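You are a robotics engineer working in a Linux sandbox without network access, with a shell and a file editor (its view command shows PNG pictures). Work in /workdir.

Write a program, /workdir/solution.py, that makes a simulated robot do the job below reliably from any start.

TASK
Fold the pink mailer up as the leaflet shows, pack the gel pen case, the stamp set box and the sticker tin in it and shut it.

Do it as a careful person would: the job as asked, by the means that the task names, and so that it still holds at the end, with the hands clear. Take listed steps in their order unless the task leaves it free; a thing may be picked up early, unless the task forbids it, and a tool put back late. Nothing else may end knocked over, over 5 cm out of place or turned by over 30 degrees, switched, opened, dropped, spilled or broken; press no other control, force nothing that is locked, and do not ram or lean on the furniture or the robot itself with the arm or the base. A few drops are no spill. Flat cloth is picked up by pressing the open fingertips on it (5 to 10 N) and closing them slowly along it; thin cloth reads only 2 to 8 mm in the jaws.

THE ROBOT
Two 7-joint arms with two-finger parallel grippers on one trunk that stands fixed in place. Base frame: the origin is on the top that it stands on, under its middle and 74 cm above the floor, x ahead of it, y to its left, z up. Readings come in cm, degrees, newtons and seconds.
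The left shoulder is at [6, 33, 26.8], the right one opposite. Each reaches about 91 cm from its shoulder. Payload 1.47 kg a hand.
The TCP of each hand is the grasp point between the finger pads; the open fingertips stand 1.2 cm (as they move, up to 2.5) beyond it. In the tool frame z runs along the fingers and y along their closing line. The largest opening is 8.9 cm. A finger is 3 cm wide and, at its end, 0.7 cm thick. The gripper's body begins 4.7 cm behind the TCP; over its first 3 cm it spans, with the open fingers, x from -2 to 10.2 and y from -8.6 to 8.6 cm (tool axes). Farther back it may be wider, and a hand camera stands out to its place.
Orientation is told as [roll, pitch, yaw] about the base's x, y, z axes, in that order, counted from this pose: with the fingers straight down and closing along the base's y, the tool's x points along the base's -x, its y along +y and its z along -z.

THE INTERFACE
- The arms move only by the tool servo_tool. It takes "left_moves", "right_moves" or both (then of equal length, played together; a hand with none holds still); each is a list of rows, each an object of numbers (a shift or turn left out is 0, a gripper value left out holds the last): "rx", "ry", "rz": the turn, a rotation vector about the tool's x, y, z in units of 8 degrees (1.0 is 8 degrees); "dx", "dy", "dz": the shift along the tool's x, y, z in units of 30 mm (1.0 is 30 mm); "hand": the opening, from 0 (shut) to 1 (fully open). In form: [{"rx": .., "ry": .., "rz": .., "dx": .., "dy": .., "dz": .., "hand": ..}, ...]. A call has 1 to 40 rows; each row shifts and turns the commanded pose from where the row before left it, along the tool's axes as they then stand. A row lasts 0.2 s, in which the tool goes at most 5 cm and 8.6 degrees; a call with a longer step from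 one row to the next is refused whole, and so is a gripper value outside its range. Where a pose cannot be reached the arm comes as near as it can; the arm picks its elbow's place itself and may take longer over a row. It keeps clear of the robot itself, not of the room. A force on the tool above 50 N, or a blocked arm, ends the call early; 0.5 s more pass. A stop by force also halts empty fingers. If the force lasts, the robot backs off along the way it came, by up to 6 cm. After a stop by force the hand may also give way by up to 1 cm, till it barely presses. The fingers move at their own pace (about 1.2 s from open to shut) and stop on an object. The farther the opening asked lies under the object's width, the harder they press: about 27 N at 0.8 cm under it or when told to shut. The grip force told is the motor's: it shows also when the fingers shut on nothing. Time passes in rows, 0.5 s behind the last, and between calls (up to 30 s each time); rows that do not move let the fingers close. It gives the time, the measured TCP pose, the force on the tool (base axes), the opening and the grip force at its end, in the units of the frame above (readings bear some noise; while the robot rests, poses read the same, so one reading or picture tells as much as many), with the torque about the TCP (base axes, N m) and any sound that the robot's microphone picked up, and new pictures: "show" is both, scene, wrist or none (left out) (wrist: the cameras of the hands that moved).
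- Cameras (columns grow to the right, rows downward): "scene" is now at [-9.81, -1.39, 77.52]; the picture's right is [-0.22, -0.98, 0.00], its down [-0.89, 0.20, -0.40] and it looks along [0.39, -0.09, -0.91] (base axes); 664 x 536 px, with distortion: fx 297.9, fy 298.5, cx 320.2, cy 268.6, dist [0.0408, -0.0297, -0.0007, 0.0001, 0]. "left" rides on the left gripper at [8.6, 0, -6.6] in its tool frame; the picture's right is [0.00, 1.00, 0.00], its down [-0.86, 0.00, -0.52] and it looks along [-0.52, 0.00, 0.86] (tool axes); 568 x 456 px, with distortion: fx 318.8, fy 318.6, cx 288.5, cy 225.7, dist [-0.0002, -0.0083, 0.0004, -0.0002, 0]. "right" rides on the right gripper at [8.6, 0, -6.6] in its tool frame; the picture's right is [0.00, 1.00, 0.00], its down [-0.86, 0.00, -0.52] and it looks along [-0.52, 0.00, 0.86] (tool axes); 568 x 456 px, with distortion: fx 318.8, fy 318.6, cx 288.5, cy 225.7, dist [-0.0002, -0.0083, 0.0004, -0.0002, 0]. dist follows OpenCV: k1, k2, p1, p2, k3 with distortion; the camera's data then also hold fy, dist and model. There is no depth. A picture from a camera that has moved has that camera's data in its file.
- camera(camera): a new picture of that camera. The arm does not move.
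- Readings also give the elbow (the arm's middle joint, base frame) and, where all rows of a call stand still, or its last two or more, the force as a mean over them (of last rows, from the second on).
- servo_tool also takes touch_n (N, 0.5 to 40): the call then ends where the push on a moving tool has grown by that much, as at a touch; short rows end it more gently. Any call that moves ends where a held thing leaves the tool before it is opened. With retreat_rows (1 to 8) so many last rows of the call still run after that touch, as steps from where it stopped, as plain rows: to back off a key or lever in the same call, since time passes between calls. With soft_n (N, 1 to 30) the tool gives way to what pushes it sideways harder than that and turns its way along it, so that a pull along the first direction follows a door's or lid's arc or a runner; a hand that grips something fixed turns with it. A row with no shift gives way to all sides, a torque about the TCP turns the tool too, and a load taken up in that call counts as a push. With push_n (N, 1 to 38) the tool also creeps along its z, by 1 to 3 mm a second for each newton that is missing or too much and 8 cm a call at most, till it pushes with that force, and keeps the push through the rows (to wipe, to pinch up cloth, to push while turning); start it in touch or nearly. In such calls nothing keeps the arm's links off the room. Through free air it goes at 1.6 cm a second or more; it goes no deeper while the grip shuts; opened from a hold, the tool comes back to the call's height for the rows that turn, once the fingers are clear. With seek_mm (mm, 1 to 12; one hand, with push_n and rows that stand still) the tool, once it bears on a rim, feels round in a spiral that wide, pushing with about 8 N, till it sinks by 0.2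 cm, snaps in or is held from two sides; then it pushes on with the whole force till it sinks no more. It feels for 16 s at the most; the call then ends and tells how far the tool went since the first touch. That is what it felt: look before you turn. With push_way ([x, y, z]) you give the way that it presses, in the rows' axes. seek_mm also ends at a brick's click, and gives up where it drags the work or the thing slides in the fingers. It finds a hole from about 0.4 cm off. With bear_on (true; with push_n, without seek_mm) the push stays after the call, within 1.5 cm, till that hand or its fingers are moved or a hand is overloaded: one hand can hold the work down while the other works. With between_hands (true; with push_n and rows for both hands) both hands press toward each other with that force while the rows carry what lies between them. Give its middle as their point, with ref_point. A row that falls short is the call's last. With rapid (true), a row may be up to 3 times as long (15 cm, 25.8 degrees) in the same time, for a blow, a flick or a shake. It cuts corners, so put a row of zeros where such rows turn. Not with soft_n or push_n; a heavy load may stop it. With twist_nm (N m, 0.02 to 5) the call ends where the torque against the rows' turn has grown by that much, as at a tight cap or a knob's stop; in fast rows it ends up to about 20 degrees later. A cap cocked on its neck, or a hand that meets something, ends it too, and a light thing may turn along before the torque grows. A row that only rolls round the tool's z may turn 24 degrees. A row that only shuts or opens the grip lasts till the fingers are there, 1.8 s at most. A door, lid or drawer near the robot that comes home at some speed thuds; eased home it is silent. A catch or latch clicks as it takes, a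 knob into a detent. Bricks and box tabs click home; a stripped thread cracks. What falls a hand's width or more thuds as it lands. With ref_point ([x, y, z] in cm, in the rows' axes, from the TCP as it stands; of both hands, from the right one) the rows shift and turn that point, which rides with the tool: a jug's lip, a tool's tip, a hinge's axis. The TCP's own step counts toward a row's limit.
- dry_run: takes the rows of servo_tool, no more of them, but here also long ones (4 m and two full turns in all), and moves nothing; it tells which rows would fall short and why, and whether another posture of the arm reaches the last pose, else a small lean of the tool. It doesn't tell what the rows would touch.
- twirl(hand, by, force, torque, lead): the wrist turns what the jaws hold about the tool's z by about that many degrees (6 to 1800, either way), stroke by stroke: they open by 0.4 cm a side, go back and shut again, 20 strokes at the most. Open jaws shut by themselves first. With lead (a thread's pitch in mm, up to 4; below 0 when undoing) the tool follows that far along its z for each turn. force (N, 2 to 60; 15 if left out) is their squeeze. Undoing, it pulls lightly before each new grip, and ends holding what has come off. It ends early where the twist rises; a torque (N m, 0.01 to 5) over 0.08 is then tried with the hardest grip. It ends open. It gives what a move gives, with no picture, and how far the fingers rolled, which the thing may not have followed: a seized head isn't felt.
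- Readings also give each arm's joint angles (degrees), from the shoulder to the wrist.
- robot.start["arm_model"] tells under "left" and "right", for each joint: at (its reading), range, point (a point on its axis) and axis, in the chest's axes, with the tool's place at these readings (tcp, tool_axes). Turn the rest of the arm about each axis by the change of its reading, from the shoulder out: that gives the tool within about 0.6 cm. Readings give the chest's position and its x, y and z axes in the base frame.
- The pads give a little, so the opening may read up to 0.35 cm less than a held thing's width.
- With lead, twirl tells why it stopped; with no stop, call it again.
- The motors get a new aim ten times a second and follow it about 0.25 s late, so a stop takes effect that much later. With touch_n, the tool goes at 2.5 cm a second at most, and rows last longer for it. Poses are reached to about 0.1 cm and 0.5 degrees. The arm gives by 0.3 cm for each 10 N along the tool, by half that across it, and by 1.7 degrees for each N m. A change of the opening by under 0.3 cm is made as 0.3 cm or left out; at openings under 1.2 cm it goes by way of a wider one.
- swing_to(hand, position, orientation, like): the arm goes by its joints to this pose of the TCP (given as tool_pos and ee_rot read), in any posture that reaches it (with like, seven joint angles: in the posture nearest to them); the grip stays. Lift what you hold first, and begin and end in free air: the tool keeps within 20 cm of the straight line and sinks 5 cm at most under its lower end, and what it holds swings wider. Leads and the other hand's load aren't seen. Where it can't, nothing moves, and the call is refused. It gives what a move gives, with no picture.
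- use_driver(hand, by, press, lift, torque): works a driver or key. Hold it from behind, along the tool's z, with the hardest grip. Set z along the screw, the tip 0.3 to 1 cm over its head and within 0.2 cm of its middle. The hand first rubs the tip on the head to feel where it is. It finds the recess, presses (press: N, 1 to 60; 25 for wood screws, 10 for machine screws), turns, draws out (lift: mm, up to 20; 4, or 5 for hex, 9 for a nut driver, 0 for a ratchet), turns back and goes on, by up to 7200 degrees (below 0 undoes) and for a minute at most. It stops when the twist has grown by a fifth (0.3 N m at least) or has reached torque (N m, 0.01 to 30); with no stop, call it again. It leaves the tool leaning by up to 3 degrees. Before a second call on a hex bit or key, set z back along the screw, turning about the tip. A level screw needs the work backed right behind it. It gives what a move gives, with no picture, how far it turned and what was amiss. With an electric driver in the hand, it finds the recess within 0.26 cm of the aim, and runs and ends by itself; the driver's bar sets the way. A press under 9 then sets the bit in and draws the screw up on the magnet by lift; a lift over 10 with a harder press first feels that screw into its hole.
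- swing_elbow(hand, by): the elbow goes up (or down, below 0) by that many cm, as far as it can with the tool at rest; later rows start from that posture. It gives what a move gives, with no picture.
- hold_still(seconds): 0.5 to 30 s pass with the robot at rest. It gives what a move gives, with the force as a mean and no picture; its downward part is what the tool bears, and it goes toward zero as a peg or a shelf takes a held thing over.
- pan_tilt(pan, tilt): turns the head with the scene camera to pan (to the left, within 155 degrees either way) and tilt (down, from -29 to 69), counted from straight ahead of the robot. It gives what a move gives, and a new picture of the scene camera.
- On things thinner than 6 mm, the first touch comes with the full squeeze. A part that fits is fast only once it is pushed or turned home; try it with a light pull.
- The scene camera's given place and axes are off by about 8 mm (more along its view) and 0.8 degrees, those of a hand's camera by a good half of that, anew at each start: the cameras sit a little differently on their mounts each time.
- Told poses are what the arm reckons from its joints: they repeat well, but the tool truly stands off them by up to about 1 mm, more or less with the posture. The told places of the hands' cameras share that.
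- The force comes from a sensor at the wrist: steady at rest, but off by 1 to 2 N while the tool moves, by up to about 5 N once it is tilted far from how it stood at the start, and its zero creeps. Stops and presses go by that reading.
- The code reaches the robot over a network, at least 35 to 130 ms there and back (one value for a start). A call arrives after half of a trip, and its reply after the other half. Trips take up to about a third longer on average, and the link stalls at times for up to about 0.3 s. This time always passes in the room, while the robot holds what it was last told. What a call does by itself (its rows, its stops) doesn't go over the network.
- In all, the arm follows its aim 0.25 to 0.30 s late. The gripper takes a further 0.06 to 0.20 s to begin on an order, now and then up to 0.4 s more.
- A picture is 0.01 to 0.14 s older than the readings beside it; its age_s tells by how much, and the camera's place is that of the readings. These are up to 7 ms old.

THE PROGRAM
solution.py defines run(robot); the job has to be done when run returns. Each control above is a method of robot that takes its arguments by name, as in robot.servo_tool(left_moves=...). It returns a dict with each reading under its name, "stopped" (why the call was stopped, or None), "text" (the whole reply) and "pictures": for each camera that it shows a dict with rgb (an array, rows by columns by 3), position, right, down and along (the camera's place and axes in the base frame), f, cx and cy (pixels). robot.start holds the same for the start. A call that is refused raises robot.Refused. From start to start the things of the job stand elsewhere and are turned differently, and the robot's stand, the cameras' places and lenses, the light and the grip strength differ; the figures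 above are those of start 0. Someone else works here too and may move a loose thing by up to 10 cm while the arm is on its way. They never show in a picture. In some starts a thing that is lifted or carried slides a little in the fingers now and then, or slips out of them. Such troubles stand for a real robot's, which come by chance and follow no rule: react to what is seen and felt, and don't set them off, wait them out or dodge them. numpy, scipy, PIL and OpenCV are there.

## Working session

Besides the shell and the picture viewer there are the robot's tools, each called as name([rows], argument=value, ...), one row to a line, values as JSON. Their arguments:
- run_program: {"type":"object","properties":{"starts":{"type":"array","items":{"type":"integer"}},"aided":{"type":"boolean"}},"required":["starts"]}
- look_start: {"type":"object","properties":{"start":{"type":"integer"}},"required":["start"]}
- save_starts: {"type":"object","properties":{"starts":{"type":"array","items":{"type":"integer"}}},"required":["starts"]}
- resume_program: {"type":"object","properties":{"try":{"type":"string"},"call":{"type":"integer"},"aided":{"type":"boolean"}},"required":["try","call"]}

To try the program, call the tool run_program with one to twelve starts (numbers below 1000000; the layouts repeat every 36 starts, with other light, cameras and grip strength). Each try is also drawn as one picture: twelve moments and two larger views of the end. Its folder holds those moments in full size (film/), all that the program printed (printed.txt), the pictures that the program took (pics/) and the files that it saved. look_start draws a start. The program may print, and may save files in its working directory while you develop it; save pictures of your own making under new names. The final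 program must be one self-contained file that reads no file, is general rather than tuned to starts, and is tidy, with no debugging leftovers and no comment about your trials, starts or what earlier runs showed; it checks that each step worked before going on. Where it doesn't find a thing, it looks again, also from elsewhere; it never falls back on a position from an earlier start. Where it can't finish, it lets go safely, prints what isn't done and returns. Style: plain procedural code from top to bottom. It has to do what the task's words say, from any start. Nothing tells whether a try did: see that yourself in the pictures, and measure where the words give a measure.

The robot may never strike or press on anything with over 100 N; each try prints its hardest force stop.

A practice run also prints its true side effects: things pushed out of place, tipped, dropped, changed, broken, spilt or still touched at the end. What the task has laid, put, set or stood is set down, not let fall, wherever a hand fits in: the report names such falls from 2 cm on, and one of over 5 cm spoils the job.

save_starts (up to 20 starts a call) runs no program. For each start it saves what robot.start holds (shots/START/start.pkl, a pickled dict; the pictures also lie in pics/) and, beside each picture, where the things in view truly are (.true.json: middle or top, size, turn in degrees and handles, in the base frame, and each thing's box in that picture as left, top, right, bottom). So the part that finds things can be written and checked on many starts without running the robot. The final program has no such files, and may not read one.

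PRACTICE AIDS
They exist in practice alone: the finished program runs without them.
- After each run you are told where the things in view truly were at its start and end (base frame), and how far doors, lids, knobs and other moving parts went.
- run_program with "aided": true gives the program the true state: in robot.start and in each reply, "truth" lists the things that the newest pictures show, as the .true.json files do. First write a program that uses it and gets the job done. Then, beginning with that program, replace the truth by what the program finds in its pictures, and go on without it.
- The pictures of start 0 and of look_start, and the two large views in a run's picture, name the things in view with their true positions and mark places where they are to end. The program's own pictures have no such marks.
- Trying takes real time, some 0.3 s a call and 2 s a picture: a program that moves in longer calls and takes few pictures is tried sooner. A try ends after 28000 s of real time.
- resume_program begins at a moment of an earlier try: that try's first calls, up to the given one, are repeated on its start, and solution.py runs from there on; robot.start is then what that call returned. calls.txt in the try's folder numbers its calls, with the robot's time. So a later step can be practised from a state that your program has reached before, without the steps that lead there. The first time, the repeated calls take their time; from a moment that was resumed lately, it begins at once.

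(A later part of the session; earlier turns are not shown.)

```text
truly, parts that move: pink mailer left front ear turns from 90 (shut) to 0 (open) degrees: -0 at the start, -0 to 163.4 on the way, 89.5 at the end; pink mailer front wall turns from 90 (shut) to 0 (open) degrees: 0 at the start, -43.5 to 91 on the way, 90.3 at the end; pink mailer left outer wall turns from 90 (shut) to 0 (open) degrees: -0 at the start, -1.8 to 89.9 on the way, 89.6 at the end; pink mailer left wall top turns from 90 (shut) to 0 (open) degrees: 0 at the start, 0 to 87.1 on the way, 86 at the end; pink mailer left inner wall turns from 90 (shut) to 0 (open) degrees: 0 at the start, 0 to 109 on the way, 93.4 at the end; pink mailer right inner wall turns from 90 (shut) to 0 (open) degrees: 0 at the start, 0 to 105.5 on the way, 93.2 at the end; pink mailer right front ear turns from 90 (shut) to 0 (open) degrees: -0 at the start, -0 to 163.5 on the way, 89.5 at the end; pink mailer right wall top turns from 90 (shut) to 0 (open) degrees: 0 at the start, 0 to 87.9 on the way, 86.1 at the end
Done: the mailer is folded, packed and shut.

start 452: the program ran to its end; ended at 562 s after 299 calls; force stops 0; side effects: none; picture: runs/109_start452/film.png
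truly, at the start (base frame, cm): pink mailer middle [30.3, -25.8, 0.2], turned 112.0 degrees; gel pen case middle [23.6, 29.6, 1.4], turned -2.0 degrees; pink mailer inside top [29.9, -25.9, 0.3], turned 112.0 degrees; stamp set box middle [23.4, 21.1, 1.5], turned -2.0 degrees; sticker tin middle [23.2, 12.6, 1.4], turned -2.0 degrees; pink mailer front wall middle [38.8, -22.4, 0.2], turned to 0.0 degrees (shut 90.0, open 0.0); pink mailer right front ear middle [34.3, -11.5, 0.2], turned to -0.0 degrees (shut 90.0, open 0.0); pink mailer left front ear middle [43.0, -33.5, 0.2], turned to -0.0 degrees (shut 90.0, open 0.0); order board middle [23.4, 21.1, 0.3], turned -2.0 degrees; pink mailer right outer wall middle [25.6, -13.7, 0.2], turned to -0.0 degrees (shut 90.0, open 0.0); pink mailer left outer wall middle [35.1, -37.8, 0.2], turned to -0.0 degrees (shut 90.0, open 0.0); pink mailer right wall top middle [24.2, -10.3, 0.2], turned to 0.0 degrees (shut 90.0, open 0.0); pink mailer left wall top middle [36.4, -41.3, 0.2], turned to 0.0 degrees (shut 90.0, open 0.0); pink mailer back wall middle [21.8, -29.1, 0.2], turned to -0.0 degrees (shut 90.0, open 0.0); pink mailer right inner wall middle [22.9, -6.9, 0.2], turned to 0.0 degrees (shut 90.0, open 0.0); pink mailer left inner wall middle [37.8, -44.6, 0.2], turned to 0.0 degrees (shut 90.0, open 0.0)
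truly, at the end (base frame, cm): pink mailer middle [42.1, -20.3, 0.2], turned 88.0 degrees; gel pen case middle [43.5, -20.5, 1.1], turned 88.0 degrees; stamp set box middle [42.7, -20.2, 2.8], turned 89.0 degrees; sticker tin middle [42.1, -20.2, 4.4], turned -92.0 degrees; pink mailer right wall top middle [42.4, -11.1, 6.9], turned to 86.6 degrees (shut 90.0, open 0.0); pink mailer right lid wing middle [42.1, -12.1, 4.3], turned to 94.6 degrees (shut 90.0, open 0.0); pink mailer right inner wall middle [42.4, -11.5, 3.6], turned to 92.8 degrees (shut 90.0, open 0.0); pink mailer right outer wall middle [42.4, -10.7, 3.5], turned to 89.6 degrees (shut 90.0, open 0.0); pink mailer lid middle [41.9, -20.3, 6.8], turned to 91.4 degrees (shut 90.0, open 0.0); pink mailer tuck flap middle [47.5, -20.5, 3.7], turned to 88.1 degrees (shut 90.0, open 0.0); pink mailer back wall middle [36.4, -20.2, 3.5], turned to 89.6 degrees (shut 90.0, open 0.0); pink mailer front wall middle [47.9, -20.5, 3.5], turned to 90.3 degrees (shut 90.0, open 0.0); pink mailer left wall top middle [41.9, -29.6, 6.8], turned to 92.4 degrees (shut 90.0, open 0.0); pink mailer left outer wall middle [41.9, -29.9, 3.5], turned to 89.6 degrees (shut 90.0, open 0.0); pink mailer left lid wing middle [41.7, -28.4, 4.3], turned to 98.0 degrees (shut 90.0, open 0.0); pink mailer left inner wall middle [41.9, -29.2, 3.5], turned to 86.9 degrees (shut 90.0, open 0.0)
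truly, parts that move: pink mailer front wall turns from 90 (shut) to 0 (open) degrees: 0 at the start, -44 to 91 on the way, 90.3 at the end; pink mailer right front ear turns from 90 (shut) to 0 (open) degrees: -0 at the start, -0 to 164.5 on the way, 89.5 at the end; pink mailer left front ear turns from 90 (shut) to 0 (open) degrees: -0 at the start, -0 to 164.6 on the way, 89.5 at the end; pink mailer right outer wall turns from 90 (shut) to 0 (open) degrees: -0 at the start, -0.6 to 90.4 on the way, 89.6 at the end; pink mailer left outer wall turns from 90 (shut) to 0 (open) degrees: -0 at the start, -1.6 to 90.4 on the way, 89.6 at the end; pink mailer right wall top turns from 90 (shut) to 0 (open) degrees: 0 at the start, 0 to 87 on the way, 86.6 at the end; pink mailer left wall top turns from 90 (shut) to 0 (open) degrees: 0 at the start, 0 to 94.1 on the way, 92.4 at the end; pink mailer back wall turns from 90 (shut) to 0 (open) degrees: -0 at the start, -0 to 137.3 on the way, 89.6 at the end
Done: the mailer is folded, packed and shut.

start 453: the program ran to its end; ended at 707 s after 372 calls; force stops 0; side effects: none; picture: runs/109_start453/film.png
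truly, at the start (base frame, cm): pink mailer middle [25.7, -21.1, 0.2], turned 62.0 degrees; gel pen case middle [5.8, 17.4, 1.4], turned 91.0 degrees; pink mailer inside top [25.3, -20.9, 0.3], turned 62.0 degrees; stamp set box middle [14.3, 17.6, 1.5], turned 91.0 degrees; sticker tin middle [22.8, 17.8, 1.4], turned 91.0 degrees; pink mailer right front ear middle [39.1, -14.8, 0.2], turned to -0.0 degrees (shut 90.0, open 0.0); pink mailer front wall middle [33.7, -25.3, 0.2], turned to 0.0 degrees (shut 90.0, open 0.0); pink mailer right outer wall middle [31.7, -9.6, 0.2], turned to -0.0 degrees (shut 90.0, open 0.0); pink mailer right wall top middle [33.4, -6.4, 0.2], turned to 0.0 degrees (shut 90.0, open 0.0); pink mailer right inner wall middle [35.1, -3.2, 0.2], turned to 0.0 degrees (shut 90.0, open 0.0); pink mailer left front ear middle [28.1, -35.7, 0.2], turned to -0.0 degrees (shut 90.0, open 0.0); pink mailer right back ear middle [23.2, -6.5, 0.2], turned to 0.0 degrees (shut 90.0, open 0.0); pink mailer back wall middle [17.6, -16.8, 0.2], turned to -0.0 degrees (shut 90.0, open 0.0); pink mailer left outer wall middle [19.6, -32.5, 0.2], turned to -0.0 degrees (shut 90.0, open 0.0); pink mailer left wall top middle [17.9, -35.8, 0.2], turned to 0.0 degrees (shut 90.0, open 0.0); pink mailer left back ear middle [12.2, -27.3, 0.2], turned to 0.0 degrees (shut 90.0, open 0.0)
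truly, at the end (base frame, cm): pink mailer middle [32.8, -30.8, 0.2], turned 92.0 degrees; pink mailer inside top [32.4, -30.8, 0.3], turned 92.0 degrees; stamp set box middle [33.9, -30.5, 2.8], turned -88.0 degrees; sticker tin middle [33.2, -31.2, 4.4], turned 91.0 degrees; pink mailer right wall top middle [32.6, -21.5, 6.9], turned to 83.9 degrees (shut 90.0, open 0.0); pink mailer right lid wing middle [32.4, -22.4, 4.3], turned to 92.1 degrees (shut 90.0, open 0.0); pink mailer right inner wall middle [32.6, -21.9, 3.6], turned to 95.4 degrees (shut 90.0, open 0.0); pink mailer right outer wall middle [32.6, -21.2, 3.5], turned to 89.6 degrees (shut 90.0, open 0.0); pink mailer lid middle [32.6, -30.8, 6.8], turned to 91.4 degrees (shut 90.0, open 0.0); pink mailer tuck flap middle [38.2, -30.6, 3.7], turned to 88.2 degrees (shut 90.0, open 0.0); pink mailer front wall middle [38.5, -30.6, 3.5], turned to 90.4 degrees (shut 90.0, open 0.0); pink mailer left wall top middle [33.1, -40.0, 6.9], turned to 87.8 degrees (shut 90.0, open 0.0); pink mailer back wall middle [27.0, -30.9, 3.5], turned to 89.5 degrees (shut 90.0, open 0.0); pink mailer left outer wall middle [33.1, -40.4, 3.5], turned to 89.6 degrees (shut 90.0, open 0.0); pink mailer left lid wing middle [32.8, -38.8, 4.3], turned to 99.4 degrees (shut 90.0, open 0.0); pink mailer left inner wall middle [33.1, -39.6, 3.6], turned to 91.5 degrees (shut 90.0, open 0.0)
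truly, parts that move: pink mailer right front ear turns from 90 (shut) to 0 (open) degrees: -0 at the start, -0 to 166.2 on the way, 89.5 at the end; pink mailer front wall turns from 90 (shut) to 0 (open) degrees: 0 at the start, -42.3 to 91 on the way, 90.4 at the end; pink mailer right outer wall turns from 90 (shut) to 0 (open) degrees: -0 at the start, -1.5 to 90.4 on the way, 89.6 at the end; pink mailer right wall top turns from 90 (shut) to 0 (open) degrees: 0 at the start, 0 to 84.5 on the way, 83.9 at the end; pink mailer right inner wall turns from 90 (shut) to 0 (open) degrees: 0 at the start, 0 to 107.4 on the way, 95.4 at the end; pink mailer left front ear turns from 90 (shut) to 0 (open) degrees: -0 at the start, -0 to 165.2 on the way, 89.5 at the end; pink mailer right back ear turns from 90 (shut) to 0 (open) degrees: 0 at the start, 0 to 159.7 on the way, 89.5 at the end; pink mailer back wall turns from 90 (shut) to 0 (open) degrees: -0 at the start, -0 to 136.9 on the way, 89.5 at the end
Done: the mailer is folded, packed and shut.

start 454: the program ran to its end; ended at 684 s after 370 calls; force stops 1, the hardest at 50 N; side effects: none; picture: runs/109_start454/film.png
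truly, at the start (base frame, cm): pink mailer middle [23.6, -15.5, 0.2], turned 121.0 degrees; gel pen case middle [26.2, 13.2, 1.4], turned -168.0 degrees; pink mailer inside top [23.3, -15.7, 0.3], turned 121.0 degrees; stamp set box middle [24.5, 21.5, 1.5], turned -168.0 degrees; sticker tin middle [22.7, 29.8, 1.4], turned -168.0 degrees; pink mailer front wall middle [31.4, -10.8, 0.2], turned to 0.0 degrees (shut 90.0, open 0.0); pink mailer left front ear middle [37.4, -21.0, 0.2], turned to -0.0 degrees (shut 90.0, open 0.0); burnisher middle [36.5, 54.0, 1.2], turned 94.0 degrees; pink mailer right front ear middle [25.2, -0.8, 0.2], turned to -0.0 degrees (shut 90.0, open 0.0); pink mailer left outer wall middle [30.3, -26.6, 0.2], turned to -0.0 degrees (shut 90.0, open 0.0); order board middle [24.5, 21.5, 0.3], turned -168.0 degrees; pink mailer left wall top middle [32.2, -29.8, 0.2], turned to 0.0 degrees (shut 90.0, open 0.0); pink mailer right outer wall middle [16.9, -4.4, 0.2], turned to -0.0 degrees (shut 90.0, open 0.0); pink mailer left inner wall middle [34.1, -32.9, 0.2], turned to 0.0 degrees (shut 90.0, open 0.0); pink mailer back wall middle [15.8, -20.2, 0.2], turned to -0.0 degrees (shut 90.0, open 0.0); pink mailer right wall top middle [15.0, -1.3, 0.2], turned to 0.0 degrees (shut 90.0, open 0.0)
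truly, at the end (base frame, cm): pink mailer middle [37.5, -23.6, 0.2], turned 93.0 degrees; pink mailer inside top [37.1, -23.7, 0.3], turned 93.0 degrees; stamp set box middle [38.2, -23.5, 2.8], turned 94.0 degrees; sticker tin middle [37.4, -23.6, 4.4], turned -86.0 degrees; pink mailer right wall top middle [36.9, -14.4, 6.9], turned to 83.4 degrees (shut 90.0, open 0.0); pink mailer right lid wing middle [36.7, -15.4, 4.3], turned to 94.8 degrees (shut 90.0, open 0.0); pink mailer right inner wall middle [36.9, -14.8, 3.6], turned to 95.9 degrees (shut 90.0, open 0.0); pink mailer right outer wall middle [36.9, -14.1, 3.5], turned to 89.6 degrees (shut 90.0, open 0.0); pink mailer lid middle [37.3, -23.7, 6.8], turned to 91.2 degrees (shut 90.0, open 0.0); pink mailer tuck flap middle [42.9, -23.3, 3.7], turned to 88.3 degrees (shut 90.0, open 0.0); pink mailer left wall top middle [38.0, -32.9, 6.9], turned to 87.6 degrees (shut 90.0, open 0.0); pink mailer back wall middle [31.7, -24.0, 3.5], turned to 89.4 degrees (shut 90.0, open 0.0); pink mailer front wall middle [43.2, -23.3, 3.5], turned to 90.5 degrees (shut 90.0, open 0.0); pink mailer left outer wall middle [38.1, -33.2, 3.5], turned to 89.6 degrees (shut 90.0, open 0.0); pink mailer left lid wing middle [37.7, -31.8, 4.3], turned to 97.6 degrees (shut 90.0, open 0.0); pink mailer left inner wall middle [38.0, -32.5, 3.6], turned to 91.8 degrees (shut 90.0, open 0.0)
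truly, parts that move: pink mailer front wall turns from 90 (shut) to 0 (open) degrees: 0 at the start, -44.8 to 91.1 on the way, 90.5 at the end; pink mailer left front ear turns from 90 (shut) to 0 (open) degrees: -0 at the start, -0 to 164.2 on the way, 89.5 at the end; pink mailer right front ear turns from 90 (shut) to 0 (open) degrees: -0 at the start, -0 to 163.6 on the way, 89.5 at the end; pink mailer left outer wall turns from 90 (shut) to 0 (open) degrees: -0 at the start, -2.1 to 90 on the way, 89.6 at the end; pink mailer left wall top turns from 90 (shut) to 0 (open) degrees: 0 at the start, 0 to 89.7 on the way, 87.6 at the end; pink mailer right outer wall turns from 90 (shut) to 0 (open) degrees: -0 at the start, -0.6 to 90.5 on the way, 89.6 at the end; pink mailer left inner wall turns from 90 (shut) to 0 (open) degrees: 0 at the start, 0 to 109.7 on the way, 91.8 at the end; pink mailer back wall turns from 90 (shut) to 0 (open) degrees: -0 at the start, -0 to 137.5 on the way, 89.4 at the end
Done: the mailer is folded, packed and shut.

start 456: the program ran to its end; ended at 534 s after 291 calls; force stops 0; side effects: none; picture: runs/109_start456/film.png
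truly, at the start (base frame, cm): pink mailer middle [28.1, -29.4, 0.2], turned 121.0 degrees; gel pen case middle [37.7, 8.0, 1.4], turned -112.0 degrees; pink mailer inside top [27.8, -29.6, 0.3], turned 121.0 degrees; stamp set box middle [29.8, 11.1, 1.5], turned -112.0 degrees; sticker tin middle [21.9, 14.3, 1.4], turned -112.0 degrees; pink mailer left front ear middle [41.9, -34.8, 0.2], turned to -0.0 degrees (shut 90.0, open 0.0); pink mailer left wall top middle [36.8, -43.6, 0.2], turned to 0.0 degrees (shut 90.0, open 0.0); pink mailer left inner wall middle [38.7, -46.7, 0.2], turned to 0.0 degrees (shut 90.0, open 0.0); pink mailer left outer wall middle [34.9, -40.4, 0.2], turned to -0.0 degrees (shut 90.0, open 0.0); pink mailer front wall middle [35.8, -24.6, 0.2], turned to 0.0 degrees (shut 90.0, open 0.0); order board middle [29.8, 11.1, 0.3], turned -112.0 degrees; pink mailer left back ear middle [26.6, -44.1, 0.2], turned to 0.0 degrees (shut 90.0, open 0.0); pink mailer back wall middle [20.3, -34.1, 0.2], turned to -0.0 degrees (shut 90.0, open 0.0); pink mailer right front ear middle [29.6, -14.6, 0.2], turned to -0.0 degrees (shut 90.0, open 0.0); pink mailer right outer wall middle [21.3, -18.3, 0.2], turned to -0.0 degrees (shut 90.0, open 0.0); burnisher middle [41.5, 39.0, 1.2], turned 94.0 degrees
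truly, at the end (base frame, cm): pink mailer middle [44.7, -29.9, 0.2], turned 95.0 degrees; pink mailer inside top [44.3, -29.9, 0.3], turned 95.0 degrees; stamp set box middle [45.3, -29.7, 2.8], turned -86.0 degrees; sticker tin middle [44.8, -29.8, 4.4], turned -86.0 degrees; pink mailer right wall top middle [44.0, -20.6, 6.9], turned to 89.9 degrees (shut 90.0, open 0.0); pink mailer right lid wing middle [43.9, -21.7, 4.2], turned to 95.6 degrees (shut 90.0, open 0.0); pink mailer right outer wall middle [43.9, -20.3, 3.5], turned to 89.6 degrees (shut 90.0, open 0.0); pink mailer right inner wall middle [44.0, -21.0, 3.6], turned to 89.5 degrees (shut 90.0, open 0.0); pink mailer lid middle [44.6, -29.9, 6.6], turned to 91.5 degrees (shut 90.0, open 0.0); pink mailer tuck flap middle [50.1, -29.4, 3.4], turned to 88.1 degrees (shut 90.0, open 0.0); pink mailer front wall middle [50.4, -29.4, 3.5], turned to 89.7 degrees (shut 90.0, open 0.0); pink mailer back wall middle [39.0, -30.3, 3.5], turned to 90.7 degrees (shut 90.0, open 0.0); pink mailer left wall top middle [45.4, -39.1, 6.9], turned to 86.0 degrees (shut 90.0, open 0.0); pink mailer left outer wall middle [45.5, -39.4, 3.5], turned to 89.6 degrees (shut 90.0, open 0.0); pink mailer left inner wall middle [45.4, -38.7, 3.6], turned to 93.3 degrees (shut 90.0, open 0.0); pink mailer left lid wing middle [45.2, -37.9, 4.2], turned to 99.1 degrees (shut 90.0, open 0.0)
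truly, parts that move: pink mailer left front ear turns from 90 (shut) to 0 (open) degrees: -0 at the start, -0 to 164.5 on the way, 89.5 at the end; pink mailer left wall top turns from 90 (shut) to 0 (open) degrees: 0 at the start, 0 to 87.6 on the way, 86 at the end; pink mailer left inner wall turns from 90 (shut) to 0 (open) degrees: 0 at the start, 0 to 109.5 on the way, 93.3 at the end; pink mailer left outer wall turns from 90 (shut) to 0 (open) degrees: -0 at the start, -1.4 to 90 on the way, 89.6 at the end; pink mailer front wall turns from 90 (shut) to 0 (open) degrees: 0 at the start, -43.4 to 91 on the way, 89.7 at the end; pink mailer left back ear turns from 90 (shut) to 0 (open) degrees: 0 at the start, -0.7 to 157.8 on the way, 89.5 at the end; pink mailer back wall turns from 90 (shut) to 0 (open) degrees: -0 at the start, -0 to 137 on the way, 90.7 at the end; pink mailer right front ear turns from 90 (shut) to 0 (open) degrees: -0 at the start, -0 to 162 on the way, 89.5 at the end
Done: the mailer is folded, packed and shut.

start 457: the program ran to its end; ended at 347 s after 222 calls; force stops 5, the hardest at 50 N; side effects: none; picture: runs/109_start457/film.png
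truly, at the start (base frame, cm): pink mailer middle [31.4, -20.0, 0.2], turned 94.0 degrees; gel pen case middle [14.9, 6.6, 1.4], turned 123.0 degrees; pink mailer inside top [31.0, -20.0, 0.3], turned 94.0 degrees; stamp set box middle [22.0, 11.2, 1.5], turned 123.0 degrees; sticker tin middle [29.1, 15.9, 1.4], turned 123.0 degrees; pink mailer left front ear middle [41.1, -31.2, 0.2], turned to -0.0 degrees (shut 90.0, open 0.0); pink mailer right front ear middle [39.5, -7.6, 0.2], turned to -0.0 degrees (shut 90.0, open 0.0); pink mailer right inner wall middle [30.0, 0.2, 0.2], turned to 0.0 degrees (shut 90.0, open 0.0); pink mailer right wall top middle [30.3, -3.4, 0.2], turned to 0.0 degrees (shut 90.0, open 0.0); pink mailer right outer wall middle [30.5, -7.1, 0.2], turned to -0.0 degrees (shut 90.0, open 0.0); pink mailer front wall middle [40.4, -19.4, 0.2], turned to 0.0 degrees (shut 90.0, open 0.0); pink mailer left outer wall middle [32.2, -32.9, 0.2], turned to -0.0 degrees (shut 90.0, open 0.0); pink mailer left wall top middle [32.5, -36.6, 0.2], turned to 0.0 degrees (shut 90.0, open 0.0); order board middle [22.0, 11.2, 0.3], turned 123.0 degrees; pink mailer left inner wall middle [32.7, -40.2, 0.2], turned to 0.0 degrees (shut 90.0, open 0.0); pink mailer right back ear middle [21.6, -8.8, 0.2], turned to 0.0 degrees (shut 90.0, open 0.0)
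truly, at the end (base frame, cm): pink mailer middle [31.4, -20.0, 0.2], turned 94.0 degrees; gel pen case middle [14.9, 6.6, 1.4], turned 123.0 degrees; pink mailer inside top [31.0, -20.0, 0.3], turned 94.0 degrees; stamp set box middle [22.0, 11.2, 1.5], turned 123.0 degrees; sticker tin middle [29.1, 15.9, 1.4], turned 123.0 degrees; pink mailer right wall top middle [30.3, -3.4, 0.2], turned to -0.0 degrees (shut 90.0, open 0.0); pink mailer right inner wall middle [30.0, 0.2, 0.2], turned to -0.0 degrees (shut 90.0, open 0.0); pink mailer left wall top middle [32.6, -36.6, 0.2], turned to -0.0 degrees (shut 90.0, open 0.0); pink mailer left front ear middle [41.2, -31.1, 0.2], turned to -0.0 degrees (shut 90.0, open 0.0); pink mailer left inner wall middle [32.8, -40.2, 0.2], turned to -0.0 degrees (shut 90.0, open 0.0); pink mailer right front ear middle [39.5, -7.6, 0.2], turned to 0.0 degrees (shut 90.0, open 0.0); pink mailer right outer wall middle [30.5, -7.0, 0.2], turned to 0.1 degrees (shut 90.0, open 0.0); pink mailer left outer wall middle [32.3, -32.9, 0.2], turned to 0.0 degrees (shut 90.0, open 0.0); pink mailer right back ear middle [21.7, -8.8, 0.2], turned to 0.0 degrees (shut 90.0, open 0.0); pink mailer left back ear middle [23.3, -32.4, 0.2], turned to 0.0 degrees (shut 90.0, open 0.0); pink mailer front wall middle [40.5, -19.3, 0.2], turned to 0.1 degrees (shut 90.0, open 0.0)
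truly, parts that move: pink mailer left front ear turns from 90 (shut) to 0 (open) degrees: -0 at the start, -0 to -0 on the way, -0 at the end; pink mailer right front ear turns from 90 (shut) to 0 (open) degrees: -0 at the start, -0 to -0 on the way, 0 at the end; pink mailer right inner wall turns from 90 (shut) to 0 (open) degrees: 0 at the start, 0 to 0 on the way, -0 at the end; pink mailer right wall top turns from 90 (shut) to 0 (open) degrees: 0 at the start, 0 to 0 on the way, -0 at the end; pink mailer right outer wall turns from 90 (shut) to 0 (open) degrees: -0 at the start, -0 to 0.1 on the way, 0.1 at the end; pink mailer front wall turns from 90 (shut) to 0 (open) degrees: 0 at the start, 0 to 0.3 on the way, 0.1 at the end; pink mailer left outer wall turns from 90 (shut) to 0 (open) degrees: -0 at the start, -0 to 0.1 on the way, 0 at the end; pink mailer left wall top turns from 90 (shut) to 0 (open) degrees: 0 at the start, 0 to 0 on the way, -0 at the end
Not done: folding the mailer, packing it, shutting it; the front wall could not be raised.

start 458: the program ran to its end; ended at 661 s after 354 calls; force stops 0; side effects: none; picture: runs/109_start458/film.png
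truly, at the start (base frame, cm): pink mailer middle [27.7, -27.2, 0.2], turned 129.0 degrees; gel pen case middle [24.1, 15.6, 1.4], turned 167.0 degrees; pink mailer inside top [27.4, -27.5, 0.3], turned 129.0 degrees; stamp set box middle [26.0, 23.9, 1.5], turned 167.0 degrees; sticker tin middle [27.9, 32.2, 1.4], turned 167.0 degrees; pink mailer front wall middle [34.8, -21.5, 0.2], turned to 0.0 degrees (shut 90.0, open 0.0); pink mailer left front ear middle [42.1, -30.8, 0.2], turned to -0.0 degrees (shut 90.0, open 0.0); pink mailer right front ear middle [27.3, -12.4, 0.2], turned to -0.0 degrees (shut 90.0, open 0.0); pink mailer left outer wall middle [35.8, -37.3, 0.2], turned to -0.0 degrees (shut 90.0, open 0.0); pink mailer left wall top middle [38.2, -40.2, 0.2], turned to 0.0 degrees (shut 90.0, open 0.0); pink mailer left inner wall middle [40.4, -43.0, 0.2], turned to 0.0 degrees (shut 90.0, open 0.0); pink mailer right outer wall middle [19.6, -17.2, 0.2], turned to -0.0 degrees (shut 90.0, open 0.0); pink mailer back wall middle [20.6, -33.0, 0.2], turned to -0.0 degrees (shut 90.0, open 0.0); order board middle [26.0, 23.9, 0.3], turned 167.0 degrees; pink mailer left back ear middle [28.1, -42.0, 0.2], turned to 0.0 degrees (shut 90.0, open 0.0); pink mailer right wall top middle [17.3, -14.3, 0.2], turned to 0.0 degrees (shut 90.0, open 0.0)
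truly, at the end (base frame, cm): pink mailer middle [38.4, -20.5, 0.2], turned 89.0 degrees; gel pen case middle [39.7, -20.7, 1.1], turned 89.0 degrees; stamp set box middle [39.1, -20.7, 2.8], turned -91.0 degrees; sticker tin middle [38.8, -19.9, 4.4], turned 89.0 degrees; pink mailer right wall top middle [38.6, -11.3, 6.9], turned to 87.8 degrees (shut 90.0, open 0.0); pink mailer right lid wing middle [38.4, -12.2, 4.3], turned to 93.0 degrees (shut 90.0, open 0.0); pink mailer right inner wall middle [38.6, -11.6, 3.6], turned to 91.5 degrees (shut 90.0, open 0.0); pink mailer right outer wall middle [38.6, -10.9, 3.5], turned to 89.6 degrees (shut 90.0, open 0.0); pink mailer lid middle [38.2, -20.5, 6.8], turned to 91.4 degrees (shut 90.0, open 0.0); pink mailer tuck flap middle [43.8, -20.6, 3.6], turned to 88.2 degrees (shut 90.0, open 0.0); pink mailer front wall middle [44.1, -20.6, 3.5], turned to 90.5 degrees (shut 90.0, open 0.0); pink mailer back wall middle [32.7, -20.4, 3.5], turned to 89.6 degrees (shut 90.0, open 0.0); pink mailer left wall top middle [38.2, -29.8, 6.9], turned to 84.8 degrees (shut 90.0, open 0.0); pink mailer left outer wall middle [38.2, -30.1, 3.5], turned to 89.6 degrees (shut 90.0, open 0.0); pink mailer left lid wing middle [38.0, -28.8, 4.3], turned to 94.8 degrees (shut 90.0, open 0.0); pink mailer left inner wall middle [38.3, -29.4, 3.6], turned to 94.5 degrees (shut 90.0, open 0.0)
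truly, parts that move: pink mailer front wall turns from 90 (shut) to 0 (open) degrees: 0 at the start, -42.6 to 91 on the way, 90.5 at the end; pink mailer left front ear turns from 90 (shut) to 0 (open) degrees: -0 at the start, -0 to 166.6 on the way, 89.5 at the end; pink mailer right front ear turns from 90 (shut) to 0 (open) degrees: -0 at the start, -0 to 166.5 on the way, 89.5 at the end; pink mailer left outer wall turns from 90 (shut) to 0 (open) degrees: -0 at the start, -1.5 to 90.4 on the way, 89.6 at the end; pink mailer left wall top turns from 90 (shut) to 0 (open) degrees: 0 at the start, 0 to 84.9 on the way, 84.8 at the end; pink mailer left inner wall turns from 90 (shut) to 0 (open) degrees: 0 at the start, 0 to 100.3 on the way, 94.5 at the end; pink mailer right outer wall turns from 90 (shut) to 0 (open) degrees: -0 at the start, -1.8 to 90.4 on the way, 89.6 at the end; pink mailer back wall turns from 90 (shut) to 0 (open) degrees: -0 at the start, -0 to 136.9 on the way, 89.6 at the end
Done: the mailer is folded, packed and shut.

start 459: the program ran to its end; ended at 581 s after 307 calls; force stops 0; side effects: none; picture: runs/109_start459/film.png
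truly, at the start (base frame, cm): pink mailer middle [33.1, -27.4, 0.2], turned 82.0 degrees; gel pen case middle [25.5, 14.7, 1.4], turned -86.0 degrees; pink mailer inside top [32.7, -27.4, 0.3], turned 82.0 degrees; stamp set box middle [17.0, 14.1, 1.5], turned -86.0 degrees; sticker tin middle [8.5, 13.4, 1.4], turned -86.0 degrees; pink mailer front wall middle [42.1, -28.8, 0.2], turned to -0.0 degrees (shut 90.0, open 0.0); pink mailer left front ear middle [40.3, -40.4, 0.2], turned to -0.0 degrees (shut 90.0, open 0.0); pink mailer right inner wall middle [36.1, -7.4, 0.2], turned to 0.0 degrees (shut 90.0, open 0.0); pink mailer left outer wall middle [31.2, -40.2, 0.2], turned to -0.0 degrees (shut 90.0, open 0.0); pink mailer right wall top middle [35.6, -11.0, 0.2], turned to 0.0 degrees (shut 90.0, open 0.0); pink mailer left wall top middle [30.7, -43.9, 0.2], turned to 0.0 degrees (shut 90.0, open 0.0); pink mailer right front ear middle [43.7, -17.1, 0.2], turned to -0.0 degrees (shut 90.0, open 0.0); pink mailer right outer wall middle [35.0, -14.6, 0.2], turned to -0.0 degrees (shut 90.0, open 0.0); pink mailer left inner wall middle [30.2, -47.5, 0.2], turned to 0.0 degrees (shut 90.0, open 0.0); pink mailer back wall middle [24.1, -26.1, 0.2], turned to -0.0 degrees (shut 90.0, open 0.0); order board middle [17.0, 14.1, 0.3], turned -86.0 degrees
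truly, at the end (base frame, cm): pink mailer middle [38.0, -22.5, 0.2], turned 87.0 degrees; gel pen case middle [39.1, -22.7, 1.1], turned -94.0 degrees; stamp set box middle [38.6, -22.0, 2.8], turned -93.0 degrees; sticker tin middle [38.0, -22.2, 4.4], turned -93.0 degrees; pink mailer right wall top middle [38.5, -13.2, 6.9], turned to 88.0 degrees (shut 90.0, open 0.0); pink mailer right lid wing middle [38.2, -14.3, 4.3], turned to 95.5 degrees (shut 90.0, open 0.0); pink mailer right inner wall middle [38.5, -13.6, 3.6], turned to 91.4 degrees (shut 90.0, open 0.0); pink mailer right outer wall middle [38.6, -12.9, 3.5], turned to 89.6 degrees (shut 90.0, open 0.0); pink mailer lid middle [37.8, -22.5, 6.8], turned to 91.3 degrees (shut 90.0, open 0.0); pink mailer tuck flap middle [43.4, -22.8, 3.7], turned to 88.3 degrees (shut 90.0, open 0.0); pink mailer back wall middle [32.2, -22.2, 3.5], turned to 89.5 degrees (shut 90.0, open 0.0); pink mailer front wall middle [43.7, -22.8, 3.5], turned to 90.3 degrees (shut 90.0, open 0.0); pink mailer left wall top middle [37.5, -31.8, 6.9], turned to 84.8 degrees (shut 90.0, open 0.0); pink mailer left outer wall middle [37.5, -32.1, 3.5], turned to 89.6 degrees (shut 90.0, open 0.0); pink mailer left lid wing middle [37.3, -30.6, 4.3], turned to 98.1 degrees (shut 90.0, open 0.0); pink mailer left inner wall middle [37.5, -31.4, 3.6], turned to 94.5 degrees (shut 90.0, open 0.0)
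truly, parts that move: pink mailer front wall turns from 90 (shut) to 0 (open) degrees: -0 at the start, -42.9 to 91.1 on the way, 90.3 at the end; pink mailer left front ear turns from 90 (shut) to 0 (open) degrees: -0 at the start, -0 to 164.8 on the way, 89.5 at the end; pink mailer right inner wall turns from 90 (shut) to 0 (open) degrees: 0 at the start, 0 to 108.6 on the way, 91.4 at the end; pink mailer left outer wall turns from 90 (shut) to 0 (open) degrees: -0 at the start, -2.1 to 90.4 on the way, 89.6 at the end; pink mailer right wall top turns from 90 (shut) to 0 (open) degrees: 0 at the start, 0 to 90.4 on the way, 88 at the end; pink mailer left wall top turns from 90 (shut) to 0 (open) degrees: 0 at the start, 0 to 85.3 on the way, 84.8 at the end; pink mailer right front ear turns from 90 (shut) to 0 (open) degrees: -0 at the start, -0 to 165 on the way, 89.7 at the end; pink mailer right outer wall turns from 90 (shut) to 0 (open) degrees: -0 at the start, -1.5 to 90.4 on the way, 89.6 at the end
Done: the mailer is folded, packed and shut.

start 460: the program ran to its end; ended at 570 s after 307 calls; force stops 0; side effects: none; picture: runs/109_start460/film.png
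truly, at the start (base frame, cm): pink mailer middle [36.3, -36.5, 0.2], turned 127.0 degrees; gel pen case middle [31.9, -6.4, 1.4], turned -100.0 degrees; pink mailer inside top [35.9, -36.7, 0.3], turned 127.0 degrees; stamp set box middle [23.6, -4.9, 1.5], turned -100.0 degrees; sticker tin middle [15.2, -3.4, 1.4], turned -100.0 degrees; pink mailer left wall top middle [46.2, -49.8, 0.2], turned to -0.0 degrees (shut 90.0, open 0.0); pink mailer left outer wall middle [44.0, -46.9, 0.2], turned to -0.0 degrees (shut 90.0, open 0.0); pink mailer left inner wall middle [48.3, -52.7, 0.2], turned to 0.0 degrees (shut 90.0, open 0.0); pink mailer left back ear middle [36.1, -51.3, 0.2], turned to 0.0 degrees (shut 90.0, open 0.0); pink mailer left front ear middle [50.5, -40.6, 0.2], turned to -0.0 degrees (shut 90.0, open 0.0); pink mailer left lid wing middle [28.3, -56.0, 0.2], turned to 0.0 degrees (shut 90.0, open 0.0); pink mailer back wall middle [28.9, -41.9, 0.2], turned to -0.0 degrees (shut 90.0, open 0.0); pink mailer right front ear middle [36.4, -21.6, 0.2], turned to -0.0 degrees (shut 90.0, open 0.0); pink mailer front wall middle [43.5, -31.0, 0.2], turned to 0.0 degrees (shut 90.0, open 0.0); pink mailer lid middle [21.8, -47.2, 0.2], turned to -0.0 degrees (shut 90.0, open 0.0); order board middle [23.6, -4.9, 0.3], turned -100.0 degrees
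truly, at the end (base frame, cm): pink mailer middle [45.2, -32.6, 0.2], turned 92.0 degrees; gel pen case middle [46.4, -32.5, 1.1], turned 93.0 degrees; stamp set box middle [45.7, -32.4, 2.8], turned 92.0 degrees; sticker tin middle [45.2, -32.7, 4.4], turned -88.0 degrees; pink mailer right wall top middle [44.8, -23.3, 6.9], turned to 84.3 degrees (shut 90.0, open 0.0); pink mailer right lid wing middle [44.6, -24.4, 4.3], turned to 95.5 degrees (shut 90.0, open 0.0); pink mailer lid middle [45.0, -32.6, 6.8], turned to 91.4 degrees (shut 90.0, open 0.0); pink mailer right inner wall middle [44.8, -23.7, 3.6], turned to 95.1 degrees (shut 90.0, open 0.0); pink mailer right outer wall middle [44.8, -23.0, 3.5], turned to 89.6 degrees (shut 90.0, open 0.0); pink mailer left wall top middle [45.5, -41.8, 6.9], turned to 85.3 degrees (shut 90.0, open 0.0); pink mailer tuck flap middle [50.6, -32.4, 3.6], turned to 88.2 degrees (shut 90.0, open 0.0); pink mailer front wall middle [50.9, -32.4, 3.5], turned to 90.6 degrees (shut 90.0, open 0.0); pink mailer back wall middle [39.4, -32.8, 3.5], turned to 89.6 degrees (shut 90.0, open 0.0); pink mailer left outer wall middle [45.5, -42.2, 3.5], turned to 89.6 degrees (shut 90.0, open 0.0); pink mailer left lid wing middle [45.2, -40.7, 4.3], turned to 98.5 degrees (shut 90.0, open 0.0); pink mailer left inner wall middle [45.5, -41.5, 3.6], turned to 94.1 degrees (shut 90.0, open 0.0)
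truly, parts that move: pink mailer left wall top turns from 90 (shut) to 0 (open) degrees: -0 at the start, -0 to 85.8 on the way, 85.3 at the end; pink mailer left outer wall turns from 90 (shut) to 0 (open) degrees: -0 at the start, -1.8 to 89.9 on the way, 89.6 at the end; pink mailer left inner wall turns from 90 (shut) to 0 (open) degrees: 0 at the start, 0 to 109.5 on the way, 94.1 at the end; pink mailer left back ear turns from 90 (shut) to 0 (open) degrees: 0 at the start, -0.5 to 158.6 on the way, 89.5 at the end; pink mailer left front ear turns from 90 (shut) to 0 (open) degrees: -0 at the start, -0 to 164.7 on the way, 89.5 at the end; pink mailer left lid wing turns from 90 (shut) to 0 (open) degrees: 0 at the start, 0 to 170.2 on the way, 98.5 at the end; pink mailer back wall turns from 90 (shut) to 0 (open) degrees: -0 at the start, -0 to 137.3 on the way, 89.6 at the end; pink mailer right front ear turns from 90 (shut) to 0 (open) degrees: -0 at the start, -0 to 163.3 on the way, 89.5 at the end
Done: the mailer is folded, packed and shut.

start 461: the program ran to its end; ended at 540 s after 302 calls; force stops 0; side effects: none; picture: runs/109_start461/film.png
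truly, at the start (base frame, cm): pink mailer middle [27.9, -53.2, 0.2], turned 76.0 degrees; gel pen case middle [40.6, -8.1, 1.4], turned -77.0 degrees; pink mailer inside top [27.5, -53.1, 0.3], turned 76.0 degrees; stamp set box middle [32.3, -10.0, 1.5], turned -77.0 degrees; sticker tin middle [24.0, -11.9, 1.4], turned -77.0 degrees; order board middle [32.3, -10.0, 0.3], turned -77.0 degrees; burnisher middle [41.5, 19.0, 1.2], turned 94.0 degrees; pink mailer right front ear middle [39.4, -43.8, 0.2], turned to -0.0 degrees (shut 90.0, open 0.0); pink mailer front wall middle [36.7, -55.3, 0.2], turned to 0.0 degrees (shut 90.0, open 0.0); pink mailer right outer wall middle [31.0, -40.6, 0.2], turned to -0.0 degrees (shut 90.0, open 0.0); pink mailer right wall top middle [31.8, -37.0, 0.2], turned to 0.0 degrees (shut 90.0, open 0.0); pink mailer right inner wall middle [32.7, -33.5, 0.2], turned to 0.0 degrees (shut 90.0, open 0.0); pink mailer right back ear middle [22.0, -39.6, 0.2], turned to 0.0 degrees (shut 90.0, open 0.0); pink mailer back wall middle [19.1, -51.0, 0.2], turned to -0.0 degrees (shut 90.0, open 0.0); pink mailer left front ear middle [33.8, -66.7, 0.2], turned to -0.0 degrees (shut 90.0, open 0.0); pink mailer left outer wall middle [24.9, -65.7, 0.2], turned to -0.0 degrees (shut 90.0, open 0.0)
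truly, at the end (base frame, cm): pink mailer middle [33.9, -41.0, 0.2], turned 95.0 degrees; gel pen case middle [35.2, -41.1, 1.1], turned -85.0 degrees; stamp set box middle [34.5, -41.1, 2.8], turned -85.0 degrees; sticker tin middle [33.9, -41.0, 4.4], turned -85.0 degrees; pink mailer right wall top middle [33.1, -31.8, 6.9], turned to 86.3 degrees (shut 90.0, open 0.0); pink mailer right lid wing middle [32.9, -32.8, 4.3], turned to 94.7 degrees (shut 90.0, open 0.0); pink mailer right inner wall middle [33.1, -32.2, 3.6], turned to 93.0 degrees (shut 90.0, open 0.0); pink mailer right outer wall middle [33.1, -31.5, 3.5], turned to 89.6 degrees (shut 90.0, open 0.0); pink mailer lid middle [33.7, -41.0, 6.7], turned to 91.5 degrees (shut 90.0, open 0.0); pink mailer tuck flap middle [39.3, -40.5, 3.6], turned to 88.1 degrees (shut 90.0, open 0.0); pink mailer back wall middle [28.2, -41.5, 3.5], turned to 89.7 degrees (shut 90.0, open 0.0); pink mailer front wall middle [39.6, -40.5, 3.5], turned to 90.4 degrees (shut 90.0, open 0.0); pink mailer left wall top middle [34.8, -50.2, 6.9], turned to 81.5 degrees (shut 90.0, open 0.0); pink mailer left outer wall middle [34.8, -50.6, 3.5], turned to 89.6 degrees (shut 90.0, open 0.0); pink mailer left lid wing middle [34.4, -49.1, 4.3], turned to 98.0 degrees (shut 90.0, open 0.0); pink mailer left inner wall middle [34.8, -49.9, 3.7], turned to 97.8 degrees (shut 90.0, open 0.0)
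truly, parts that move: pink mailer right front ear turns from 90 (shut) to 0 (open) degrees: -0 at the start, -0 to 165.7 on the way, 89.5 at the end; pink mailer front wall turns from 90 (shut) to 0 (open) degrees: 0 at the start, -41.9 to 91.1 on the way, 90.4 at the end; pink mailer right outer wall turns from 90 (shut) to 0 (open) degrees: -0 at the start, -1.4 to 90.5 on the way, 89.6 at the end; pink mailer right wall top turns from 90 (shut) to 0 (open) degrees: 0 at the start, 0 to 87.9 on the way, 86.3 at the end; pink mailer right inner wall turns from 90 (shut) to 0 (open) degrees: 0 at the start, 0 to 108.6 on the way, 93 at the end; pink mailer right back ear turns from 90 (shut) to 0 (open) degrees: 0 at the start, 0 to 160.6 on the way, 91 at the end; pink mailer back wall turns from 90 (shut) to 0 (open) degrees: -0 at the start, -0 to 136.7 on the way, 89.7 at the end; pink mailer left front ear turns from 90 (shut) to 0 (open) degrees: -0 at the start, -0 to 166.1 on the way, 89.5 at the end
Done: the mailer is folded, packed and shut.
```

```bash
cd /workdir/dev; python3 sm.py 109 | grep -v 'left the tool\|item not seen\|sticks out' | cut -c1-190
```

```text
# 109_start447 [386s c243] Not done: folding the mailer, packing it, shutting it; the mailer is not to be seen as it should be.
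   [74s c41] short: right 11.2 [-51.6 -81.7  82.5 156.2  79.1  88.2  75.7] row 2 (row 2: the arm would meet the robot's body
   [133s c79] short: right 11.3 [-49.5 -66.7  83.9 156.8  74.3  74.1  79.5] row 2 (row 2: the arm would meet the other arm
   [134s c80] short: left 9.0 [ 94.1  20.4 -17.9 131.3 150.3   6.7 -54.5] row 1 (row 1: the arm would meet the other arm
   [190s c115] short: right 11.5 [-51.5 -78.3  82.6 155.4  77.7  85.7  77.4] row 2 (row 2: the arm would meet the robot's body
   [244s c150] short: right 12.2 [-51.2 -69.   84.2 155.1  75.1  76.1  79. ] row 2 (row 2: the arm would meet the robot's body
   [296s c182] look r ok 0.62 moved(-0.0 0.0 -0) front=20 | true (0.2 -0.2 z0.2 y0 t0) front=23
   [310s c191] short: right 5.0 [-55.  -55.1  76.4 160.8  65.5  77.2  71. ] row 12 (row 12: the arm would meet the robot's body
   [326s c200] look r ok 0.91 moved(-1.8 -0.0 -3) front=23 | true (0.1 0.1 z0.2 y0 t0) front=24
   [369s c231] short: right 5.0 [-44.3 -77.4  91.2 159.3  86.5  79.8  83.9] row 1 (row 1: the arm would meet the robot's body
   [372s c234] short: right 9.0 [-44.3 -77.4  91.2 159.4  86.5  79.8  83.9] row 1 (row 1: the arm would meet the robot's body
   [377s c236] short: right 47.9 [-46.3 -75.7  88.2 158.2  82.5  82.5  83.2] row 2 (row 2: the arm would meet the robot's body
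   [377s c237] swing refused right it found no way there; nothing moved
   [379s c238] short: right 52.7 [-46.3 -75.5  87.9 158.2  82.3  82.5  83.2] row 2 (row 2: the arm would meet the robot's body
   [382s c241] look r BAD 0.00 moved(0.0 0.0 -0) front=15 | true (13.1 -20.2 z22.1 y90 t65) front=40 lo=-43 lt=-5 back=8 li=-4
   [386s c243] look r BAD 0.02 moved(0.0 0.0 -0) front=15 | true (9.4 -8.0 z29.8 y90 t71) front=19 lo=-21
   [386s c243] TROUBLE the mailer is not to be seen as it should be
# 109_start448 [597s c310] Done: the mailer is folded, packed and shut.
   [211s c101] look r ok 0.66 moved(-0.1 -0.0 -1) back=80 | true (-0.1 -0.3 z0.8 y1 t4) back=80
      pressed 4 5 0.1 0.6 (-0.2 -0.3 z0.2 y-1 t0) back=89 lid=-21
   [424s c227] look r ok 0.63 moved(-0.1 -0.0 0) | true (-0.2 0.2 z0.2 y-0 t0) rt=85
   [464s c247] look r ok 0.62 moved(0.1 -0.0 0) | true (-0.3 0.2 z0.2 y-0 t0) rt=85
   [596s c309] short: left 3.1 [ 70.2  56.2 -18.   42.5  23.3  64.4 154.6] ["left joints allow a turn about the tool's z of: [350.0, -20.0]"]
   [597s c310] short: right 7.5 [-58.   71.4  14.2  22.4  14.3 129.9 -52. ] row 1 (row 1: the arm is stretched
# 109_start450 [567s c321] Done: the mailer is folded, packed and shut.
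   [196s c95] look r ok 0.72 moved(-0.0 -0.1 -0) back=81 | true (0.0 -0.0 z0.7 y1 t3) back=79
      pressed 4 26 0.12 0.39 (-0.0 -0.3 z0.2 y0 t0) back=88 lid=-20
# 109_start452 [558s c297] Done: the mailer is folded, packed and shut.
   [42s c19] look r ok 0.95 moved(-1.1 0.1 0) | true (0.5 0.5 z0.2 y0 t0)
   [54s c26] look l ok 0.95 moved(-0.7 -0.9 -0) | true (0.7 0.5 z0.2 y1 t0)
      pressed 4 4 -0.02 0.55 (-0.3 -0.1 z0.2 y-1 t0) back=88 lid=-20
# 109_start453 [703s c370] Done: the mailer is folded, packed and shut.
   [87s c47] short: right 5.6 [-65.4 -54.1  74.8 161.2  64.7  75.4  74.2] row 12 (row 12: the arm would meet the robot's body
   [102s c56] look r ok 0.89 moved(-1.9 0.3 -3) front=16 | true (-0.2 -0.2 z0.2 y0 t0) front=16
   [208s c112] short: left 6.7 [-107.5  -41.6   98.2   79.7 -113.7  -94.5  175.4] row 3 (row 3: joint 6, 7 at its end (1 is at the shoulder)
      pressed 4 27 0.22 0.43 (-0.3 -0.2 z0.2 y0 t0) back=88 lid=-21
   [447s c252] short: right 4.7 [ 71.6   7.7  12.8 119.9  -1.9  51.6 175.2] row 23 (row 23: the arm would meet the other arm
   [450s c253] short: right 13.8 [161.   37.7 -98.4 102.8  38.1  84.  146.2] row 5 (row 5: the arm would meet the other arm
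   [450s c253] no posture right [ 6.8 17.2 29. ]
   [498s c273] look l ok 0.60 moved(0.6 0.0 -2) | true (-0.2 0.1 z0.2 y-0 t0) lt=84
   [530s c289] look l ok 0.58 moved(-0.0 0.0 0) | true (-0.2 0.1 z0.2 y-0 t0) lt=84
# 109_start454 [680s c368] Done: the mailer is folded, packed and shut.
   [96s c50] stopped: stopped in row 8 (left hand): the force on the tool passed its limit at 50 N 
      pressed 4 7 0.08 0.45 (-0.1 -0.3 z0.2 y0 t0) back=88 lid=-21
   [518s c291] look r ok 0.59 moved(-0.1 -0.1 0) | true (0.0 0.1 z0.2 y-1 t0) lt=82
# 109_start456 [532s c290] Done: the mailer is folded, packed and shut.
   [43s c20] look l ok 0.96 moved(0.6 -0.1 -1) | true (-0.6 0.0 z0.2 y-0 t0)
      pressed 4 7 0.05 0.95 (0.0 -0.1 z0.2 y0 t0) back=87 lid=-21
   [532s c290] short: left 2.7 [ 75.8  27.5 -31.5  91.2  33.2  52.8 124.9] ["left joints allow a turn about the tool's z of: [350.0, -60.0]"]
# 109_start457 [345s c220] Not done: folding the mailer, packing it, shutting it; the front wall could not be raised.
   [65s c37] stopped: stopped in row 5 (right hand): the force on the tool passed its limit at 50 N 
   [179s c112] stopped: stopped in row 4 (right hand): the force on the tool passed its limit at 50 N 
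   [229s c146] stopped: stopped in row 4 (right hand): the force on the tool passed its limit at 50 N 
   [282s c180] stopped: stopped in row 4 (right hand): the force on the tool passed its limit at 50 N 
   [333s c214] stopped: stopped in row 3 (right hand): the force on the tool passed its limit at 50 N 
   [345s c220] TROUBLE the front wall could not be raised
# 109_start458 [658s c352] Done: the mailer is folded, packed and shut.
   [65s c28] look l ok 0.96 moved(-0.7 -0.1 0) | true (0.5 0.0 z0.2 y-0 t0)
   [68s c30] look l ok 0.97 moved(0.4 -0.4 0) | true (0.1 0.5 z0.2 y-0 t0)
   [85s c39] short: left 3.1 [ -12.5 -114.3  100.9  124.9  120.2   47.6   84.4] ["left joints allow a turn about the tool's z of: [260.0, 0.0]"]
   [91s c44] short: left 3.0 [ -12.5 -114.3  100.9  124.9  120.2   47.6   84.4] ["left joints allow a turn about the tool's z of: [260.0, 0.0]"]
   [102s c50] lead right 8 [([ 28., -27.,  39.]), ([ 31., -24.,  39.])] ((0.3), (0.2))
      pressed 4 5 0.09 0.71 (-0.3 0.0 z0.2 y-1 t0) back=88 lid=-20
   [417s c231] look r ok 0.84 moved(0.1 -0.2 1) lid=-21 | true (-0.5 0.3 z0.2 y-0 t0) lid=-20 ri=94 rt=85
   [479s c262] look r ok 0.62 moved(0.2 0.1 -0) | true (-0.1 -0.0 z0.2 y-0 t0) rt=85
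# 109_start459 [577s c305] Done: the mailer is folded, packed and shut.
   [209s c99] look r ok 0.62 moved(-0.0 -0.2 -1) back=80 | true (0.2 -0.1 z1.1 y2 t6) lo=6 back=79
      pressed 4 8 0.1 0.65 (-0.1 -0.2 z0.2 y-0 t0) back=87 lid=-20
# 109_start460 [567s c305] Done: the mailer is folded, packed and shut.
   [40s c17] short: left 12.7 [ 29.1  36.8  64.2  81.3 -43.5  69.7  47.8] row 1 (row 1: the arm would meet the other arm
   [40s c18] swing refused left it found no way there; nothing moved
   [41s c19] short: left 3.5 [ 29.1  36.9  64.2  81.3 -43.5  69.8  47.9] row 1 (row 1: the arm would meet the other arm
   [208s c105] look r ok 0.75 moved(-0.2 -0.1 -1) back=82 | true (0.1 -0.2 z0.7 y1 t3) back=79
   [218s c111] short: left 5.4 [ 47.7  77.1   2.7  21.4  15.   77.1 138.4] row 2 (row 2: the arm is stretched
      pressed 4 8 0.09 0.73 (-0.2 -0.2 z0.2 y-1 t0) back=86 lid=-18
   [414s c224]   pick failed [ 1. -1.  0.]
# 109_start461 [539s c301] Done: the mailer is folded, packed and shut.
   [169s c85] short: left 14.8 [  46.3   64.8   72.6   24.1  122.2  -82.  -104.1] row 1 (row 1: the arm is stretched
      pressed 4 8 0.04 0.83 (-0.2 -0.2 z0.2 y-0 t0) back=87 lid=-18
   [539s c301] short: left 3.0 [ 67.2  30.3  -2.6  84.3  10.7  46.9 154.8] ["left joints allow a turn about the tool's z of: [360.0, -30.0]"]
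```

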